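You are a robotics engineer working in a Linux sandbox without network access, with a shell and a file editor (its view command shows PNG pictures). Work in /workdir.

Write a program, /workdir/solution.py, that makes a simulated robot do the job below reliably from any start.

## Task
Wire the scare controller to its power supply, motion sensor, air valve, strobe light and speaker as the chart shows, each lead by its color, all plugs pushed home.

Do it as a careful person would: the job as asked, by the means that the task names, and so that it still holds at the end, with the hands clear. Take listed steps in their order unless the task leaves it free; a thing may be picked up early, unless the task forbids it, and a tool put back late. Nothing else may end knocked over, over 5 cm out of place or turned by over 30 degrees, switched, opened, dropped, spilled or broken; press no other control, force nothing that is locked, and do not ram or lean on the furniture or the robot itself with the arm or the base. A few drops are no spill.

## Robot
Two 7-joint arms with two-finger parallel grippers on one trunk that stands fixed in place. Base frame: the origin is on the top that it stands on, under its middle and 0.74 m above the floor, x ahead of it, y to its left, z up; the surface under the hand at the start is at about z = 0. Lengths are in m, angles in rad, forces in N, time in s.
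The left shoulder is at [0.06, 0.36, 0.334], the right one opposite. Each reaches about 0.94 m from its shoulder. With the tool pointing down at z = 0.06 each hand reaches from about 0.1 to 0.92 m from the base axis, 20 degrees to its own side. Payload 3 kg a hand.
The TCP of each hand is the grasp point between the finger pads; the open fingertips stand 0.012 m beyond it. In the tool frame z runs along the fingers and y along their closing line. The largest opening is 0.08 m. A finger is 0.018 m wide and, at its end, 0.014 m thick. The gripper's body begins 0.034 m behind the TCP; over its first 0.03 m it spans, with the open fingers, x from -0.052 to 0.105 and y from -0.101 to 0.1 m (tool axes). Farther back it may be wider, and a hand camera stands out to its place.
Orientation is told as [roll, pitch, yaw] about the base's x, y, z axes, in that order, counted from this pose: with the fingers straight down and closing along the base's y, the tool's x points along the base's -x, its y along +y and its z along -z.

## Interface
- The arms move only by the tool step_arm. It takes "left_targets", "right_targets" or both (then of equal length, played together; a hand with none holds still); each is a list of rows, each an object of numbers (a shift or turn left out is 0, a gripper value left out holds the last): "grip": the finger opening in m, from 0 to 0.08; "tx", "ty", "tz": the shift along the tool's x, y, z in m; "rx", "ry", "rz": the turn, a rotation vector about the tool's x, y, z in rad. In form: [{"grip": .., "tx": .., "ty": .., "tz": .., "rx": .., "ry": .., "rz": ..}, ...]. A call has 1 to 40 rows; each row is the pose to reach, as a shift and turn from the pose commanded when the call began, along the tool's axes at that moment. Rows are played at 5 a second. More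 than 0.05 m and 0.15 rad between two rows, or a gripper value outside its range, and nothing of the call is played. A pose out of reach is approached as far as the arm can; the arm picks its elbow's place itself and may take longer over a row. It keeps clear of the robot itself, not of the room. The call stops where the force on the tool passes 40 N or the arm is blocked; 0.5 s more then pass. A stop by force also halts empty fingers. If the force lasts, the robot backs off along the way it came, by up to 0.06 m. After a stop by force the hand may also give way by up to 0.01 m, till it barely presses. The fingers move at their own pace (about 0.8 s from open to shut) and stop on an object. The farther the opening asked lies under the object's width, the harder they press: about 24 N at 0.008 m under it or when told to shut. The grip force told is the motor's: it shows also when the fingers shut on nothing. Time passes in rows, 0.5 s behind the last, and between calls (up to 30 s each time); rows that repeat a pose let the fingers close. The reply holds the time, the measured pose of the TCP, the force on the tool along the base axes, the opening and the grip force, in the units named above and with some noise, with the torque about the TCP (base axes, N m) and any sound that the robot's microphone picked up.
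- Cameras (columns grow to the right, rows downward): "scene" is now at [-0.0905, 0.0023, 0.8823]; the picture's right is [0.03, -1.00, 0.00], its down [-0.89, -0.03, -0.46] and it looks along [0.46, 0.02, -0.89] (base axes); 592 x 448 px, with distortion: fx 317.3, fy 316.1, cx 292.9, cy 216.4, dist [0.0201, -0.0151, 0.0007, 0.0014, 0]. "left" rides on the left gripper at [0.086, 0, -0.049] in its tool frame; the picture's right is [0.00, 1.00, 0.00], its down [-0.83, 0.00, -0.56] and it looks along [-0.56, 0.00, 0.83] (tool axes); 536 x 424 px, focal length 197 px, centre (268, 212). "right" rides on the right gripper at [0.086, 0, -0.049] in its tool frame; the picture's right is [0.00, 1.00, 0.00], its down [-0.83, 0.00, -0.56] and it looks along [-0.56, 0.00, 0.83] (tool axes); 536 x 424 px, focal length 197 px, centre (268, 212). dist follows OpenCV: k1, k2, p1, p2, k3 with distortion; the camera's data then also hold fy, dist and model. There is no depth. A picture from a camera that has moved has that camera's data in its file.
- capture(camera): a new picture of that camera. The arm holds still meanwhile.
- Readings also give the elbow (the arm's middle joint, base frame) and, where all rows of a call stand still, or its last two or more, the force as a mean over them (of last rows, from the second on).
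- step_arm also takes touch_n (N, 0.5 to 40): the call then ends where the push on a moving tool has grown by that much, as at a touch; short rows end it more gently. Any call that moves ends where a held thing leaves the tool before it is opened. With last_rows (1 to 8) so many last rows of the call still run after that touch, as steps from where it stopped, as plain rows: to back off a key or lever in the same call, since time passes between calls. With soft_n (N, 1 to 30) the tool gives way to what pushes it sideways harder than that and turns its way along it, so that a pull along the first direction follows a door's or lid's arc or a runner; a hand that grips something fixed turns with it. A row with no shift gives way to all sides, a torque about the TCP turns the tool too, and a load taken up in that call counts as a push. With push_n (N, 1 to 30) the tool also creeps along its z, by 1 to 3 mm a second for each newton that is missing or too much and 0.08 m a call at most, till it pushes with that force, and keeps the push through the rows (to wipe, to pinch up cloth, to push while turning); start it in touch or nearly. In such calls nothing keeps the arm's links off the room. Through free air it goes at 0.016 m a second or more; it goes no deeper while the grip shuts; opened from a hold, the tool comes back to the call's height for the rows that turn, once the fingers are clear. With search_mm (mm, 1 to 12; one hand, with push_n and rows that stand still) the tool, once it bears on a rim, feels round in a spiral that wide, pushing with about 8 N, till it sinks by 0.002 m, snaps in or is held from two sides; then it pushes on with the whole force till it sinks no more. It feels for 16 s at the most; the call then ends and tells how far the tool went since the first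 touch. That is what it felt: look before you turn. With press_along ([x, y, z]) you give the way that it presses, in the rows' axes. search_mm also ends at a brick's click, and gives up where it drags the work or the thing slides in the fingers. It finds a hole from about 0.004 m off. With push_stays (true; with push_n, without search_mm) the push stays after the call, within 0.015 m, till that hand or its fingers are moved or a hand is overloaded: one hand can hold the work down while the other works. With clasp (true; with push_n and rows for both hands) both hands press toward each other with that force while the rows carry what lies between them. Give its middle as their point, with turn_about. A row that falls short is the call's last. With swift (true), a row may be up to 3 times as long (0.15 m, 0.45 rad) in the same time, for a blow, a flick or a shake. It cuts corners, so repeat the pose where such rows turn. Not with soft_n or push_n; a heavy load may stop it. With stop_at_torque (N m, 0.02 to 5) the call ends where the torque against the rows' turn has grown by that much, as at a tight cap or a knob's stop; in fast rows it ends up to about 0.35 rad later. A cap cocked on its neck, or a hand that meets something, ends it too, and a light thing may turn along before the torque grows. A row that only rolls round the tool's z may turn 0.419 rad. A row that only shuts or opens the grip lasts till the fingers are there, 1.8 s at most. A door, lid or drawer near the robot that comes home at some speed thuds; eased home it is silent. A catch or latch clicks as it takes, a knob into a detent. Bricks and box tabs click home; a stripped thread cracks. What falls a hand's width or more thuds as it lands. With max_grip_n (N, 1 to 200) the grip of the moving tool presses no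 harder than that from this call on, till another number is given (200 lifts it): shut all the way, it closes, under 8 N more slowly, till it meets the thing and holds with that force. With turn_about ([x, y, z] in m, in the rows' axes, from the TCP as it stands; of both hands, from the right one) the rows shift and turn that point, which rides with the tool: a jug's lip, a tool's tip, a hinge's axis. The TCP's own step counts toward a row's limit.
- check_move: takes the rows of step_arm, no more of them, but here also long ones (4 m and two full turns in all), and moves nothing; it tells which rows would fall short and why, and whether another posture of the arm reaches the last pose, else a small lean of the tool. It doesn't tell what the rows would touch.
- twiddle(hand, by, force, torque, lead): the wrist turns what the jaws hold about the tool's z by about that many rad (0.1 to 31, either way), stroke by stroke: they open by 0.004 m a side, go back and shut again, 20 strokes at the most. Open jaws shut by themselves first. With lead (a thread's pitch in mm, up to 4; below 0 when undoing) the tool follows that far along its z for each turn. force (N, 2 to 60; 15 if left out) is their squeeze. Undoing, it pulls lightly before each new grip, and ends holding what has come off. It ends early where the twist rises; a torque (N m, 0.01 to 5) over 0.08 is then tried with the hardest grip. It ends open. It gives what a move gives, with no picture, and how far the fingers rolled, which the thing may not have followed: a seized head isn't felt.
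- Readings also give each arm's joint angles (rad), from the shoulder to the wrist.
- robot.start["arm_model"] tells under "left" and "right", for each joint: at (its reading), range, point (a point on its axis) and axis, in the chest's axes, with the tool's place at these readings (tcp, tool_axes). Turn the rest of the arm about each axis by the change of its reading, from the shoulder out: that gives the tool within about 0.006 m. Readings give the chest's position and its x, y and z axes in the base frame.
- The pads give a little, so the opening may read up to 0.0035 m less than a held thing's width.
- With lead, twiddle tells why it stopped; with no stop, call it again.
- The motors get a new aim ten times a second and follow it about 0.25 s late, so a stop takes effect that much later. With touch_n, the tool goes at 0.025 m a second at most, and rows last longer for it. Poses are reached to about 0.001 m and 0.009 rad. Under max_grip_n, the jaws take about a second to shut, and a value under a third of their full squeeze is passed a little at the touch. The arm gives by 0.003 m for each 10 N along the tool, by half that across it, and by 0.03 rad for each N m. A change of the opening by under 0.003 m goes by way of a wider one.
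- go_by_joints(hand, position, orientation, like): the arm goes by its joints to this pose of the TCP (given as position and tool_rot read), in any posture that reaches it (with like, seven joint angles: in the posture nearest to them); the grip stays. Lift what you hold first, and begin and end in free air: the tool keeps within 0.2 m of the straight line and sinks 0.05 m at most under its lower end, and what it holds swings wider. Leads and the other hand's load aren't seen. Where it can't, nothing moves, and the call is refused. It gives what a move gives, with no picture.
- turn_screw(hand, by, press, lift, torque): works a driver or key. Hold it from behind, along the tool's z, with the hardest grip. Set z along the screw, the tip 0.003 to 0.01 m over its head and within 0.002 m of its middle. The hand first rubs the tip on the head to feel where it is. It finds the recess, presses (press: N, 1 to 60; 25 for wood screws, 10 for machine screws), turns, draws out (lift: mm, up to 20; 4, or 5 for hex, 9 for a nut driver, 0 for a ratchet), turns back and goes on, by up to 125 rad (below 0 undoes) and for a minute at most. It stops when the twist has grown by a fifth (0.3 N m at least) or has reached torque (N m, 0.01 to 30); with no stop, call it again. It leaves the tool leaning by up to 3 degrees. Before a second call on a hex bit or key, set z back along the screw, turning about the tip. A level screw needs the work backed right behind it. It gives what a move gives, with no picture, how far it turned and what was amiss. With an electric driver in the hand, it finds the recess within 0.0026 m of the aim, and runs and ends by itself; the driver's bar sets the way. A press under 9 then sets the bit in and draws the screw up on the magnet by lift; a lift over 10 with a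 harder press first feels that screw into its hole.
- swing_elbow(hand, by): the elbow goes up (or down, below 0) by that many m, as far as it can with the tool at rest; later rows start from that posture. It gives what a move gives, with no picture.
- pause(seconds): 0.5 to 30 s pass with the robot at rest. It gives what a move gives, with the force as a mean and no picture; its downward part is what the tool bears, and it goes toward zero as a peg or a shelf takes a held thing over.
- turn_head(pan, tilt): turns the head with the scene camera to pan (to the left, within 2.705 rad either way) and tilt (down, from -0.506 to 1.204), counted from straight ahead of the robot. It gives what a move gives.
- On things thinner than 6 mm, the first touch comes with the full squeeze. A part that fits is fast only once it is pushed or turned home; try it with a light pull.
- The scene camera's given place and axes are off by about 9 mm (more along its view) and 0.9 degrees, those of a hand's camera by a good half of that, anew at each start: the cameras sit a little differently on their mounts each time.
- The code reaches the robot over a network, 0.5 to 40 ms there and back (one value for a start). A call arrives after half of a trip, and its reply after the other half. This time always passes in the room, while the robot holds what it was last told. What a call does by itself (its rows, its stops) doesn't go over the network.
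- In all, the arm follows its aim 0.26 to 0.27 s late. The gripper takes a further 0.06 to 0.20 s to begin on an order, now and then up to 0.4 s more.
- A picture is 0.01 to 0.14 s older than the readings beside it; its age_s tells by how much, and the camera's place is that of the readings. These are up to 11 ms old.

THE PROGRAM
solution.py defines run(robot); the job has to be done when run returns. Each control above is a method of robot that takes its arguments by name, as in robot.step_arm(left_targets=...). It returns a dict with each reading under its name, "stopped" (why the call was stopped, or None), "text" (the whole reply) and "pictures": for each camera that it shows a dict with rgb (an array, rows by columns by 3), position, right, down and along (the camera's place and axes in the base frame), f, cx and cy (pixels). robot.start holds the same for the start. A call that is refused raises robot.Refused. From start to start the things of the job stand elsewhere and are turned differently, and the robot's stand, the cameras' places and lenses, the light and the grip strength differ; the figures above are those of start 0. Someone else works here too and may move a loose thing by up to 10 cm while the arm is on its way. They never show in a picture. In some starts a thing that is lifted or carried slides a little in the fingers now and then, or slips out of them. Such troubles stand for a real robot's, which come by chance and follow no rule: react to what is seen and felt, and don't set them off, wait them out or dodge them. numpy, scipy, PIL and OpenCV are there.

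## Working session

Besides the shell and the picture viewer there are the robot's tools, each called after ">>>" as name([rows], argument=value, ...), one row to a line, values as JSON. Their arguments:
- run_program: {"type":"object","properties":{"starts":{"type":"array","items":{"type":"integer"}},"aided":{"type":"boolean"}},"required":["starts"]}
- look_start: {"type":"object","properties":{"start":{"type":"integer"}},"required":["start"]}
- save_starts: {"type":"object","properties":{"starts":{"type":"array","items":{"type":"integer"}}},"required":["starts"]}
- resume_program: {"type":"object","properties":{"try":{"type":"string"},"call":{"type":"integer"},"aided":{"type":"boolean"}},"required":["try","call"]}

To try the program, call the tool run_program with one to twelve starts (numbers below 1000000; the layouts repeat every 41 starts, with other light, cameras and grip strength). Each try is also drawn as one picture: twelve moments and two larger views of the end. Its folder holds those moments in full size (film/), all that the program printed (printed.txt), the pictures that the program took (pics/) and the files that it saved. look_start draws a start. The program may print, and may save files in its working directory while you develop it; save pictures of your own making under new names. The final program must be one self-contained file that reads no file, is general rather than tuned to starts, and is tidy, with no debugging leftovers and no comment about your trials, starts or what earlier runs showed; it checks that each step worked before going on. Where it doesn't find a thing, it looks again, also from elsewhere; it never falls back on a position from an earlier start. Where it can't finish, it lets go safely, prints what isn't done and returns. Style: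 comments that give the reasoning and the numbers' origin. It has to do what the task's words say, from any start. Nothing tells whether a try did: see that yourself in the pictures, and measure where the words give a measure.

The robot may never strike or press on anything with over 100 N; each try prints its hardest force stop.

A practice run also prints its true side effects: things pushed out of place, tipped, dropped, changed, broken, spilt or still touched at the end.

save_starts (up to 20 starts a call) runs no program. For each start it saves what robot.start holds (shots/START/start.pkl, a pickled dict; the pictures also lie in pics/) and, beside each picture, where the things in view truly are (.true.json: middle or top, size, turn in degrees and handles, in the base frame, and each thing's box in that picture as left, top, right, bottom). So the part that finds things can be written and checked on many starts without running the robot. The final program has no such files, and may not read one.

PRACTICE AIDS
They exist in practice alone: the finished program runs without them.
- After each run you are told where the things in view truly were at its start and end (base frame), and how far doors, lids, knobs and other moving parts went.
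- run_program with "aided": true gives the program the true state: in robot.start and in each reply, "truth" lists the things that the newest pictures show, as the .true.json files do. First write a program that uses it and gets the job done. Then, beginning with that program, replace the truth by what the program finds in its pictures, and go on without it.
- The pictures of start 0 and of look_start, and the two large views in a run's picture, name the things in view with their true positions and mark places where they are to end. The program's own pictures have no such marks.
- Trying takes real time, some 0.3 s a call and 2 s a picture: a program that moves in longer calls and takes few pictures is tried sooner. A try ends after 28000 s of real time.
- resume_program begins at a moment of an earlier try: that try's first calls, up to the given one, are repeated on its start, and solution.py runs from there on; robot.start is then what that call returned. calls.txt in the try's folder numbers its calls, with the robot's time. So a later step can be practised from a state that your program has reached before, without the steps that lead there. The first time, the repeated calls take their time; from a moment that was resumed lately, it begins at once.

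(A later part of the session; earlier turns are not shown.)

>>> run_program(starts=[229,230,231,232,233,234,235,236,237,238,239,240])

```text
start 229: the program ran to its end; ended at 1011 s after 522 calls; force stops 0; side effects: none; picture: runs/034_start229/film.png
truly, at the start (base frame, m): yellow lead middle [0.394, 0.082, 0.003]; yellow plug middle [0.426, 0.32, 0.007], turned 172.0 degrees; yellow plug middle [0.362, -0.156, 0.007], turned -7.0 degrees; black lead middle [0.197, 0.01, 0.003]; black plug middle [0.227, 0.246, 0.007], turned -7.0 degrees; black plug middle [0.165, -0.225, 0.007], turned 172.0 degrees; green lead middle [0.289, 0.078, 0.003]; green plug middle [0.332, 0.349, 0.007], turned -7.0 degrees; green plug middle [0.244, -0.194, 0.007], turned 170.0 degrees; blue lead middle [0.42, -0.092, 0.003]; blue plug middle [0.424, 0.146, 0.007], turned -2.0 degrees; blue plug middle [0.424, -0.33, 0.007], turned 2.0 degrees; red lead middle [0.285, -0.07, 0.003]; red plug middle [0.338, 0.161, 0.007], turned -20.0 degrees; red plug middle [0.249, -0.305, 0.007], turned -7.0 degrees; short spider leg middle [0.443, 0.457, 0.055], turned 0.0 degrees
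truly, at the end (base frame, m): yellow lead middle [0.349, 0.112, 0.018]; yellow plug middle [0.438, 0.215, 0.042], turned -74.0 degrees; yellow plug middle [0.438, 0.133, 0.042], turned -97.0 degrees; black lead middle [0.321, 0.202, 0.019]; black plug middle [0.436, 0.315, 0.042], turned 7.0 degrees; black plug middle [0.436, 0.089, 0.042], turned 104.0 degrees; green lead middle [0.329, -0.14, 0.018]; green plug middle [0.438, 0.045, 0.042], turned -90.0 degrees; green plug middle [0.438, -0.325, 0.042], turned 114.0 degrees; blue lead middle [0.336, -0.082, 0.018]; blue plug middle [0.436, 0.001, 0.042], turned -12.0 degrees; blue plug middle [0.436, -0.218, 0.042], turned 113.0 degrees; red lead middle [0.331, -0.054, 0.018]; red plug middle [0.436, -0.043, 0.042], turned -89.0 degrees; red plug middle [0.436, -0.125, 0.042], turned 90.0 degrees
All ten plugs sit where the chart shows them, and each was pressed home.

start 230: the program ran to its end; ended at 984 s after 514 calls; force stops 0; side effects: none; picture: runs/034_start230/film.png
truly, at the start (base frame, m): yellow lead middle [0.321, 0.123, 0.003]; yellow plug middle [0.309, 0.362, 0.007], turned -178.0 degrees; yellow plug middle [0.326, -0.117, 0.007], turned -4.0 degrees; black lead middle [0.242, -0.114, 0.003]; black plug middle [0.222, 0.123, 0.007], turned 5.0 degrees; black plug middle [0.26, -0.351, 0.007], turned -176.0 degrees; green lead middle [0.307, 0.005, 0.004]; green plug middle [0.237, 0.271, 0.007], turned 19.0 degrees; green plug middle [0.365, -0.264, 0.007], turned -168.0 degrees; blue lead middle [0.41, -0.05, 0.003]; blue plug middle [0.412, 0.188, 0.007], turned 179.0 degrees; blue plug middle [0.407, -0.288, 0.007], turned 0.0 degrees; red lead middle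 [0.284, -0.007, 0.003]; red plug middle [0.294, 0.23, 0.007], turned 4.0 degrees; red plug middle [0.275, -0.244, 0.007], turned -2.0 degrees; short spider leg middle [0.443, 0.457, 0.055], turned 0.0 degrees
truly, at the end (base frame, m): yellow lead middle [0.336, 0.126, 0.018]; yellow plug middle [0.438, 0.215, 0.042], turned 62.0 degrees; yellow plug middle [0.438, 0.133, 0.042], turned -137.0 degrees; black lead middle [0.321, 0.198, 0.019]; black plug middle [0.436, 0.315, 0.042], turned -28.0 degrees; black plug middle [0.436, 0.089, 0.042], turned -101.0 degrees; green lead middle [0.329, -0.141, 0.016]; green plug middle [0.438, 0.045, 0.042], turned -77.0 degrees; green plug middle [0.438, -0.325, 0.042], turned -177.0 degrees; blue lead middle [0.346, -0.064, 0.02]; blue plug middle [0.436, 0.001, 0.042], turned -79.0 degrees; blue plug middle [0.436, -0.218, 0.042], turned -90.0 degrees; red lead middle [0.311, -0.079, 0.019]; red plug middle [0.436, -0.043, 0.042], turned -7.0 degrees; red plug middle [0.436, -0.125, 0.042], turned -139.0 degrees
All ten plugs sit where the chart shows them, and each was pressed home.

start 231: the program ran to its end; ended at 997 s after 524 calls; force stops 0; side effects: none; picture: runs/034_start231/film.png
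truly, at the start (base frame, m): yellow lead middle [0.337, 0.077, 0.004]; yellow plug middle [0.318, 0.316, 0.007], turned 2.0 degrees; yellow plug middle [0.356, -0.16, 0.007], turned 179.0 degrees; black lead middle [0.242, -0.145, 0.003]; black plug middle [0.252, 0.093, 0.007], turned -2.0 degrees; black plug middle [0.231, -0.382, 0.007], turned 177.0 degrees; green lead middle [0.296, -0.08, 0.003]; green plug middle [0.257, 0.189, 0.007], turned -171.0 degrees; green plug middle [0.351, -0.346, 0.007], turned 5.0 degrees; blue lead middle [0.381, -0.179, 0.003]; blue plug middle [0.392, 0.058, 0.007], turned -10.0 degrees; blue plug middle [0.391, -0.416, 0.007], turned 5.0 degrees; red lead middle [0.334, -0.098, 0.004]; red plug middle [0.375, 0.135, 0.007], turned -4.0 degrees; red plug middle [0.266, -0.326, 0.007], turned 162.0 degrees; wiring chart middle [0.683, 0.006, 0.133], turned -90.0 degrees
truly, at the end (base frame, m): yellow lead middle [0.346, 0.075, 0.019]; yellow plug middle [0.438, 0.165, 0.042], turned -64.0 degrees; yellow plug middle [0.438, 0.083, 0.042], turned -90.0 degrees; black lead middle [0.321, 0.151, 0.019]; black plug middle [0.436, 0.265, 0.042], turned 134.0 degrees; black plug middle [0.436, 0.039, 0.042], turned -117.0 degrees; green lead middle [0.33, -0.189, 0.017]; green plug middle [0.438, -0.005, 0.042], turned -86.0 degrees; green plug middle [0.438, -0.375, 0.042], turned 98.0 degrees; blue lead middle [0.346, -0.119, 0.018]; blue plug middle [0.436, -0.049, 0.042], turned -42.0 degrees; blue plug middle [0.436, -0.268, 0.042], turned -139.0 degrees; red lead middle [0.342, -0.086, 0.018]; red plug middle [0.436, -0.093, 0.042], turned -90.0 degrees; red plug middle [0.436, -0.175, 0.042], turned -88.0 degrees
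All ten plugs sit where the chart shows them, and each was pressed home.

start 232: the program ran to its end; ended at 1033 s after 543 calls; force stops 0; side effects: none; picture: runs/034_start232/film.png
truly, at the start (base frame, m): yellow lead middle [0.361, 0.107, 0.003]; yellow plug middle [0.368, 0.347, 0.007], turned 178.0 degrees; yellow plug middle [0.353, -0.132, 0.007], turned -2.0 degrees; black lead middle [0.287, -0.137, 0.003]; black plug middle [0.283, 0.101, 0.007], turned 1.0 degrees; black plug middle [0.288, -0.375, 0.007], turned -180.0 degrees; green lead middle [0.239, 0.113, 0.003]; green plug middle [0.224, 0.385, 0.007], turned -175.0 degrees; green plug middle [0.174, -0.143, 0.007], turned -36.0 degrees; blue lead middle [0.409, -0.002, 0.003]; blue plug middle [0.389, 0.235, 0.007], turned -176.0 degrees; blue plug middle [0.428, -0.239, 0.007], turned 5.0 degrees; red lead middle [0.324, 0.086, 0.003]; red plug middle [0.325, 0.324, 0.007], turned 0.0 degrees; red plug middle [0.321, -0.152, 0.007], turned 0.0 degrees; wiring chart middle [0.69, 0.054, 0.133], turned -90.0 degrees
truly, at the end (base frame, m): yellow lead middle [0.315, 0.2, 0.02]; yellow plug middle [0.438, 0.265, 0.042], turned -81.0 degrees; yellow plug middle [0.438, 0.183, 0.042], turned -93.0 degrees; black lead middle [0.321, 0.246, 0.019]; black plug middle [0.436, 0.365, 0.042], turned -80.0 degrees; black plug middle [0.436, 0.139, 0.042], turned -113.0 degrees; green lead middle [0.329, -0.091, 0.019]; green plug middle [0.438, 0.095, 0.042], turned -48.0 degrees; green plug middle [0.438, -0.275, 0.042], turned -116.0 degrees; blue lead middle [0.321, -0.056, 0.016]; blue plug middle [0.436, 0.051, 0.042], turned -78.0 degrees; blue plug middle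 [0.436, -0.168, 0.042], turned -107.0 degrees; red lead middle [0.338, 0.015, 0.019]; red plug middle [0.436, 0.007, 0.042], turned 79.0 degrees; red plug middle [0.436, -0.075, 0.042], turned -95.0 degrees
Once more for the yellow lead: the arm can't make that move
All ten plugs sit where the chart shows them, and each was pressed home.

start 233: the program ran to its end; ended at 1153 s after 604 calls; force stops 0; side effects: none; picture: runs/034_start233/film.png
truly, at the start (base frame, m): yellow lead middle [0.348, 0.009, 0.003]; yellow plug middle [0.357, 0.249, 0.007], turned 177.0 degrees; yellow plug middle [0.338, -0.231, 0.007], turned -2.0 degrees; black lead middle [0.181, -0.003, 0.003]; black plug middle [0.145, 0.232, 0.007], turned 9.0 degrees; black plug middle [0.215, -0.238, 0.007], turned -172.0 degrees; green lead middle [0.295, 0.102, 0.003]; green plug middle [0.33, 0.375, 0.007], turned -7.0 degrees; green plug middle [0.259, -0.17, 0.007], turned 172.0 degrees; blue lead middle [0.361, -0.086, 0.003]; blue plug middle [0.369, 0.152, 0.007], turned 178.0 degrees; blue plug middle [0.352, -0.323, 0.007], turned -2.0 degrees; red lead middle [0.31, -0.115, 0.003]; red plug middle [0.31, 0.123, 0.007], turned 0.0 degrees; red plug middle [0.309, -0.353, 0.007], turned 0.0 degrees; wiring chart middle [0.675, 0.003, 0.133], turned -91.0 degrees
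truly, at the end (base frame, m): yellow lead middle [0.311, 0.169, 0.019]; yellow plug middle [0.438, 0.215, 0.042], turned -89.0 degrees; yellow plug middle [0.438, 0.133, 0.042], turned -92.0 degrees; black lead middle [0.321, 0.197, 0.023]; black plug middle [0.436, 0.315, 0.042], turned -86.0 degrees; black plug middle [0.436, 0.089, 0.042], turned -91.0 degrees; green lead middle [0.329, -0.136, 0.02]; green plug middle [0.438, 0.045, 0.042], turned -86.0 degrees; green plug middle [0.438, -0.325, 0.042], turned -116.0 degrees; blue lead middle [0.324, -0.113, 0.017]; blue plug middle [0.436, 0.001, 0.042], turned -51.0 degrees; blue plug middle [0.436, -0.218, 0.042], turned 132.0 degrees; red lead middle [0.333, -0.113, 0.017]; red plug middle [0.436, -0.043, 0.042], turned 90.0 degrees; red plug middle [0.436, -0.125, 0.042], turned -60.0 degrees
Once more for the black lead: the arm can't make that move
All ten plugs sit where the chart shows them, and each was pressed home.

start 234: the program ran to its end; ended at 1508 s after 768 calls; force stops 0; side effects: none; picture: runs/034_start234/film.png
truly, at the start (base frame, m): yellow lead middle [0.41, 0.023, 0.003]; yellow plug middle [0.406, 0.263, 0.007], turned 179.0 degrees; yellow plug middle [0.391, -0.215, 0.007], turned -40.0 degrees; black lead middle [0.341, -0.054, 0.008]; black plug middle [0.315, 0.183, 0.007], turned 3.0 degrees; black plug middle [0.356, -0.291, 0.007], turned -178.0 degrees; green lead middle [0.345, 0.031, 0.003]; green plug middle [0.349, 0.305, 0.007], turned 1.0 degrees; green plug middle [0.327, -0.243, 0.007], turned 177.0 degrees; blue lead middle [0.401, -0.118, 0.003]; blue plug middle [0.383, 0.119, 0.007], turned -177.0 degrees; blue plug middle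 [0.42, -0.355, 0.007], turned -176.0 degrees; red lead middle [0.298, -0.179, 0.003]; red plug middle [0.293, 0.059, 0.007], turned 1.0 degrees; red plug middle [0.301, -0.417, 0.007], turned 1.0 degrees; wiring chart middle [0.679, -0.071, 0.133], turned -91.0 degrees
truly, at the end (base frame, m): yellow lead middle [0.312, 0.111, 0.021]; yellow plug middle [0.438, 0.165, 0.042], turned -82.0 degrees; yellow plug middle [0.438, 0.083, 0.042], turned -106.0 degrees; black lead middle [0.321, 0.145, 0.023]; black plug middle [0.436, 0.265, 0.042], turned -90.0 degrees; black plug middle [0.436, 0.039, 0.042], turned -90.0 degrees; green lead middle [0.331, -0.19, 0.019]; green plug middle [0.438, -0.005, 0.042], turned 91.0 degrees; green plug middle [0.438, -0.375, 0.042], turned 90.0 degrees; blue lead middle [0.334, -0.132, 0.018]; blue plug middle [0.436, -0.049, 0.042], turned 89.0 degrees; blue plug middle [0.436, -0.268, 0.042], turned 70.0 degrees; red lead middle [0.311, -0.141, 0.021]; red plug middle [0.436, -0.093, 0.042], turned 95.0 degrees; red plug middle [0.436, -0.175, 0.042], turned -97.0 degrees
Once more for the black lead: the arm can't make that move
Once more for the black lead: it snagged on something
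Once more for the green lead: it snagged on something
Once more for the green lead: it snagged on something
All ten plugs sit where the chart shows them, and each was pressed home.

start 235: the program ran to its end; ended at 1044 s after 543 calls; force stops 0; side effects: none; picture: runs/034_start235/film.png
truly, at the start (base frame, m): yellow lead middle [0.415, 0.038, 0.003]; yellow plug middle [0.414, 0.278, 0.007], turned 180.0 degrees; yellow plug middle [0.414, -0.202, 0.007], turned 0.0 degrees; black lead middle [0.218, -0.176, 0.003]; black plug middle [0.211, 0.062, 0.007], turned 2.0 degrees; black plug middle [0.224, -0.413, 0.007], turned -179.0 degrees; green lead middle [0.304, -0.003, 0.004]; green plug middle [0.327, 0.268, 0.007], turned -178.0 degrees; green plug middle [0.275, -0.275, 0.007], turned -1.0 degrees; blue lead middle [0.379, -0.132, 0.003]; blue plug middle [0.403, 0.104, 0.007], turned 174.0 degrees; blue plug middle [0.354, -0.369, 0.007], turned -6.0 degrees; red lead middle [0.28, 0.028, 0.003]; red plug middle [0.233, 0.258, 0.007], turned 3.0 degrees; red plug middle [0.333, -0.2, 0.007], turned 0.0 degrees; wiring chart middle [0.668, -0.018, 0.133], turned -91.0 degrees
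truly, at the end (base frame, m): yellow lead middle [0.312, 0.163, 0.018]; yellow plug middle [0.438, 0.215, 0.042], turned -74.0 degrees; yellow plug middle [0.438, 0.133, 0.042], turned -128.0 degrees; black lead middle [0.321, 0.201, 0.021]; black plug middle [0.436, 0.315, 0.042], turned -87.0 degrees; black plug middle [0.436, 0.089, 0.042], turned -102.0 degrees; green lead middle [0.328, -0.137, 0.02]; green plug middle [0.438, 0.045, 0.042], turned -70.0 degrees; green plug middle [0.438, -0.325, 0.042], turned 121.0 degrees; blue lead middle [0.321, -0.109, 0.017]; blue plug middle [0.436, 0.001, 0.042], turned 68.0 degrees; blue plug middle [0.436, -0.218, 0.041], turned -177.0 degrees; red lead middle [0.324, -0.044, 0.021]; red plug middle [0.436, -0.043, 0.042], turned -82.0 degrees; red plug middle [0.436, -0.125, 0.042], turned -139.0 degrees
All ten plugs sit where the chart shows them, and each was pressed home.

start 236: the program ran to its end; ended at 1239 s after 634 calls; force stops 0; side effects: none; picture: runs/034_start236/film.png
truly, at the start (base frame, m): yellow lead middle [0.418, 0.097, 0.003]; yellow plug middle [0.412, 0.337, 0.007], turned 1.0 degrees; yellow plug middle [0.423, -0.143, 0.007], turned 2.0 degrees; black lead middle [0.206, -0.168, 0.003]; black plug middle [0.187, 0.069, 0.007], turned 5.0 degrees; black plug middle [0.224, -0.405, 0.007], turned -176.0 degrees; green lead middle [0.281, -0.001, 0.003]; green plug middle [0.274, 0.273, 0.007], turned 1.0 degrees; green plug middle [0.286, -0.276, 0.007], turned -179.0 degrees; blue lead middle [0.39, -0.16, 0.004]; blue plug middle [0.379, 0.073, 0.007], turned -166.0 degrees; blue plug middle [0.411, -0.392, 0.007], turned -160.0 degrees; red lead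 middle [0.366, -0.006, 0.003]; red plug middle [0.316, 0.225, 0.007], turned 12.0 degrees; red plug middle [0.42, -0.235, 0.007], turned 5.0 degrees; wiring chart middle [0.67, -0.075, 0.133], turned -92.0 degrees
truly, at the end (base frame, m): yellow lead middle [0.376, 0.09, 0.03]; yellow plug middle [0.438, 0.165, 0.042], turned -63.0 degrees; yellow plug middle [0.438, 0.083, 0.042], turned -90.0 degrees; black lead middle [0.322, 0.149, 0.022]; black plug middle [0.435, 0.265, 0.041], turned -3.0 degrees; black plug middle [0.436, 0.039, 0.042], turned -93.0 degrees; green lead middle [0.332, -0.192, 0.013]; green plug middle [0.438, -0.005, 0.042], turned 43.0 degrees; green plug middle [0.438, -0.375, 0.042], turned 98.0 degrees; blue lead middle [0.32, -0.159, 0.022]; blue plug middle [0.436, -0.049, 0.042], turned -75.0 degrees; blue plug middle [0.436, -0.268, 0.042], turned -123.0 degrees; red lead middle [0.311, -0.133, 0.019]; red plug middle [0.436, -0.093, 0.042], turned -33.0 degrees; red plug middle [0.436, -0.175, 0.042], turned -104.0 degrees
Once more for the yellow lead: the arm can't make that move
Once more for the yellow lead: the plug has tipped too far in the fingers
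All ten plugs sit where the chart shows them, and each was pressed home.

start 237: the program ran to its end; ended at 1125 s after 583 calls; force stops 1, the hardest at 40 N; side effects: none; picture: runs/034_start237/film.png
truly, at the start (base frame, m): yellow lead middle [0.373, 0.07, 0.003]; yellow plug middle [0.37, 0.308, 0.007], turned 177.0 degrees; yellow plug middle [0.427, -0.16, 0.007], turned -157.0 degrees; black lead middle [0.239, 0.015, 0.004]; black plug middle [0.314, 0.237, 0.007], turned -13.0 degrees; black plug middle [0.212, -0.212, 0.007], turned -168.0 degrees; green lead middle [0.268, -0.049, 0.003]; green plug middle [0.256, 0.223, 0.007], turned -9.0 degrees; green plug middle [0.27, -0.323, 0.007], turned -178.0 degrees; blue lead middle [0.415, -0.002, 0.003]; blue plug middle [0.425, 0.236, 0.007], turned 177.0 degrees; blue plug middle [0.405, -0.239, 0.007], turned -2.0 degrees; red lead middle [0.335, -0.114, 0.003]; red plug middle [0.311, 0.122, 0.007], turned 6.0 degrees; red plug middle [0.358, -0.351, 0.007], turned 6.0 degrees; wiring chart middle [0.675, -0.009, 0.133], turned -87.0 degrees
truly, at the end (base frame, m): yellow lead middle [0.353, 0.112, 0.015]; yellow plug middle [0.438, 0.215, 0.042], turned -82.0 degrees; yellow plug middle [0.438, 0.133, 0.042], turned 96.0 degrees; black lead middle [0.322, 0.198, 0.019]; black plug middle [0.436, 0.315, 0.042], turned -75.0 degrees; black plug middle [0.436, 0.089, 0.042], turned -115.0 degrees; green lead middle [0.33, -0.142, 0.016]; green plug middle [0.438, 0.045, 0.042], turned -80.0 degrees; green plug middle [0.438, -0.325, 0.042], turned 146.0 degrees; blue lead middle [0.34, -0.076, 0.016]; blue plug middle [0.436, 0.001, 0.042], turned 99.0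 degrees; blue plug middle [0.436, -0.218, 0.042], turned -152.0 degrees; red lead middle [0.311, -0.089, 0.019]; red plug middle [0.436, -0.043, 0.042], turned -30.0 degrees; red plug middle [0.436, -0.125, 0.041], turned 170.0 degrees
Once more for the red lead: a finger landed on something
All ten plugs sit where the chart shows them, and each was pressed home.

start 238: the program ran to its end; ended at 1241 s after 622 calls; force stops 0; side effects: none; picture: runs/034_start238/film.png
truly, at the start (base frame, m): yellow lead middle [0.366, 0.02, 0.003]; yellow plug middle [0.368, 0.26, 0.007], turned 179.0 degrees; yellow plug middle [0.364, -0.22, 0.007], turned 0.0 degrees; black lead middle [0.314, -0.306, 0.003]; black plug middle [0.326, -0.069, 0.007], turned -3.0 degrees; black plug middle [0.3, -0.544, 0.007], turned 177.0 degrees; green lead middle [0.321, -0.078, 0.003]; green plug middle [0.281, 0.194, 0.007], turned 8.0 degrees; green plug middle [0.359, -0.35, 0.007], turned -172.0 degrees; blue lead middle [0.398, -0.236, 0.003]; blue plug middle [0.377, 0.001, 0.007], turned -179.0 degrees; blue plug middle [0.423, -0.472, 0.007], turned 7.0 degrees; red lead middle [0.264, -0.07, 0.003]; red plug middle [0.234, 0.166, 0.007], turned 7.0 degrees; red plug middle [0.292, -0.306, 0.007], turned 7.0 degrees; wiring chart middle [0.678, -0.087, 0.133], turned -93.0 degrees
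truly, at the end (base frame, m): yellow lead middle [0.347, 0.012, 0.02]; yellow plug middle [0.438, 0.115, 0.042], turned 39.0 degrees; yellow plug middle [0.438, 0.033, 0.042], turned 124.0 degrees; black lead middle [0.321, 0.099, 0.019]; black plug middle [0.436, 0.215, 0.042], turned -63.0 degrees; black plug middle [0.436, -0.011, 0.042], turned -112.0 degrees; green lead middle [0.344, -0.219, 0.021]; green plug middle [0.438, -0.055, 0.042], turned -81.0 degrees; green plug middle [0.438, -0.425, 0.042], turned 94.0 degrees; blue lead middle [0.341, -0.179, 0.016]; blue plug middle [0.436, -0.099, 0.042], turned -17.0 degrees; blue plug middle [0.436, -0.318, 0.042], turned -117.0 degrees; red lead middle [0.311, -0.187, 0.02]; red plug middle [0.436, -0.143, 0.042], turned -6.0 degrees; red plug middle [0.436, -0.225, 0.042], turned -116.0 degrees
Once more for the blue lead: the arm can't make that move
Once more for the green lead: a pose is out of reach
All ten plugs sit where the chart shows them, and each was pressed home.

start 239: the program ran to its end; ended at 1283 s after 655 calls; force stops 0; side effects: none; picture: runs/034_start239/film.png
truly, at the start (base frame, m): yellow lead middle [0.355, 0.043, 0.003]; yellow plug middle [0.365, 0.282, 0.007], turned 177.0 degrees; yellow plug middle [0.343, -0.197, 0.007], turned -2.0 degrees; black lead middle [0.168, -0.024, 0.003]; black plug middle [0.148, 0.212, 0.007], turned 5.0 degrees; black plug middle [0.186, -0.262, 0.007], turned -176.0 degrees; green lead middle [0.242, -0.034, 0.003]; green plug middle [0.242, 0.241, 0.007], turned 0.0 degrees; green plug middle [0.239, -0.309, 0.007], turned 180.0 degrees; blue lead middle [0.386, -0.113, 0.003]; blue plug middle [0.419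, 0.122, 0.007], turned 170.0 degrees; blue plug middle [0.354, -0.349, 0.007], turned -7.0 degrees; red lead middle [0.407, -0.189, 0.003]; red plug middle [0.385, 0.04, 0.007], turned -154.0 degrees; red plug middle [0.38, -0.423, 0.007], turned 177.0 degrees; wiring chart middle [0.666, -0.056, 0.133], turned -91.0 degrees
truly, at the end (base frame, m): yellow lead middle [0.312, 0.171, 0.019]; yellow plug middle [0.438, 0.215, 0.042], turned -57.0 degrees; yellow plug middle [0.438, 0.133, 0.042], turned -115.0 degrees; black lead middle [0.32, 0.197, 0.022]; black plug middle [0.436, 0.315, 0.042], turned 37.0 degrees; black plug middle [0.436, 0.089, 0.042], turned -165.0 degrees; green lead middle [0.329, -0.141, 0.016]; green plug middle [0.438, 0.045, 0.042], turned -19.0 degrees; green plug middle [0.438, -0.325, 0.042], turned 174.0 degrees; blue lead middle [0.355, -0.131, 0.017]; blue plug middle [0.436, 0.001, 0.042], turned -49.0 degrees; blue plug middle [0.436, -0.218, 0.042], turned -151.0 degrees; red lead middle [0.351, -0.143, 0.022]; red plug middle [0.436, -0.043, 0.042], turned 90.0 degrees; red plug middle [0.436, -0.125, 0.042], turned 144.0 degrees
Once more for the yellow lead: it snagged on something
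Once more for the black lead: the arm can't make that move
All ten plugs sit where the chart shows them, and each was pressed home.

start 240: the program ran to its end; ended at 2421 s after 1174 calls; force stops 0; side effects: none; picture: runs/034_start240/film.png
truly, at the start (base frame, m): yellow lead middle [0.392, 0.083, 0.004]; yellow plug middle [0.367, 0.321, 0.007], turned -173.0 degrees; yellow plug middle [0.418, -0.155, 0.007], turned 5.0 degrees; black lead middle [0.233, -0.051, 0.003]; black plug middle [0.24, 0.187, 0.007], turned -2.0 degrees; black plug middle [0.224, -0.288, 0.007], turned 178.0 degrees; green lead middle [0.332, 0.064, 0.003]; green plug middle [0.327, 0.339, 0.007], turned 1.0 degrees; green plug middle [0.329, -0.211, 0.007], turned 178.0 degrees; blue lead middle [0.387, 0.016, 0.003]; blue plug middle [0.408, 0.242, 0.007], turned -166.0 degrees; blue plug middle [0.372, -0.212, 0.007], turned -166.0 degrees; red lead middle [0.343, -0.126, 0.003]; red plug middle [0.366, 0.111, 0.007], turned -6.0 degrees; red plug middle [0.323, -0.363, 0.007], turned -4.0 degrees; short spider leg middle [0.443, 0.457, 0.055], turned 0.0 degrees
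truly, at the end (base frame, m): yellow lead middle [0.39, 0.127, 0.036]; yellow plug middle [0.438, 0.215, 0.042], turned -90.0 degrees; yellow plug middle [0.438, 0.133, 0.042], turned -90.0 degrees; black lead middle [0.274, 0.052, 0.017]; black plug middle [0.249, -0.032, 0.007], turned -171.0 degrees; black plug middle [0.436, 0.089, 0.042], turned -91.0 degrees; green lead middle [0.363, -0.124, 0.027]; green plug middle [0.438, 0.045, 0.042], turned 81.0 degrees; green plug middle [0.438, -0.325, 0.042], turned 83.0 degrees; blue lead middle [0.378, -0.048, 0.036]; blue plug middle [0.436, 0.001, 0.041], turned -90.0 degrees; blue plug middle [0.436, -0.218, 0.042], turned -90.0 degrees; red lead middle [0.345, -0.028, 0.025]; red plug middle [0.436, -0.043, 0.042], turned -90.0 degrees; red plug middle [0.436, -0.125, 0.042], turned -135.0 degrees
Once more for the black lead: the plug is not where it was
Once more for the black lead: the plug has tipped too far in the fingers
Once more for the green lead: the arm can't make that move
Once more for the green lead: a finger landed on something
Once more for the black lead: a finger landed on something
Once more for the black lead: the plug is not where it was
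Once more for the black lead: the plug is not where it was
Once more for the yellow lead: the plug did not go in
Once more for the black lead: the arm can't make that move
Once more for the black lead: the arm can't make that move
Once more for the yellow lead: it snagged on something
Once more for the yellow lead: a finger landed on something
Once more for the black lead: the fingers shut to 0.0002 m
Not done: the black plug for socket 1 from the left is not plugged in.
```

```bash
cd /workdir && md5sum solution.py && ls runs/034_start240 && ls runs/034_start240/pics | wc -l && ls runs/034_start240/film && ls dev && head -30 runs/034_start240/calls.txt
```

```text
7a85557478ed5bd53520e6434048eb34  solution.py
calls.txt
film
film.png
pics
printed.txt
solution.py
482
00_0s.png
01_52s.png
02_112s.png
03_226s.png
04_355s.png
05_558s.png
06_816s.png
07_1013s.png
08_1249s.png
09_1635s.png
10_2012s.png
11_2421s.png
all.py
build.sh
e1.py
e2.py
e3.py
e4.py
e5.py
e6.py
e7.py
e8.py
e9.py
ed.py
harness.py
lib.py
logs.py
old10
old11
old12
old13
old14
old4
old5
old6
old7
old8
old9
p1_geom.py
p2_board.py
p3_leads.py
p4_bench.py
p5_hand.py
p6_plan.py
p7_job.py
seat.py
show.py
t1.py
t10.py
t11.py
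t12.py
t13.py
t14.py
t15.py
t16.py
t17.py
t18.py
t19.py
t2.py
t20.py
t21.py
t22.py
t23.py
t24.py
t25.py
t26.py
t27.py
t28.py
t29.py
t3.py
t30.py
t31.py
t32.py
t33.py
t34.py
t35.py
t36.py
t37.py
t38.py
t39.py
t4.py
t40.py
t41.py
t42.py
t43.py
t44.py
t45.py
t46.py
t47.py
t48.py
t49.py
t5.py
t50.py
t51.py
t52.py
t53.py
t54.py
t55.py
t56.py
t57.py
t58.py
t59.py
t6.py
t60.py
t61.py
t62.py
t63.py
t64.py
t65.py
t66.py
t67.py
t68.py
t69.py
t7.py
t70.py
t71.py
t72.py
t73.py
t74.py
t75.py
t76.py
t77.py
t78.py
t79.py
t8.py
t9.py
t_board.py
x_collect.py
x_far.py
x_hook.py
x_press.py
x_reach.py
1 1.6 s go_by_joints
2 3.0 s go_by_joints
3 4.8 s go_by_joints
4 6.7 s step_arm
5 6.7 s capture
6 9.3 s step_arm
7 9.3 s capture
8 12.4 s step_arm
9 12.4 s capture
10 15.4 s step_arm
11 15.4 s capture
12 18.4 s step_arm
13 18.4 s capture
14 20.6 s step_arm
15 20.6 s capture
16 23.8 s go_by_joints
17 25.5 s go_by_joints
18 26.7 s step_arm
19 28.2 s step_arm
20 28.2 s capture
21 30.9 s step_arm
22 30.9 s capture
23 33.9 s step_arm
24 33.9 s capture
25 36.2 s step_arm
26 37.5 s step_arm
27 37.5 s capture
28 38.9 s step_arm
29 40.7 s step_arm
30 40.7 s capture
```

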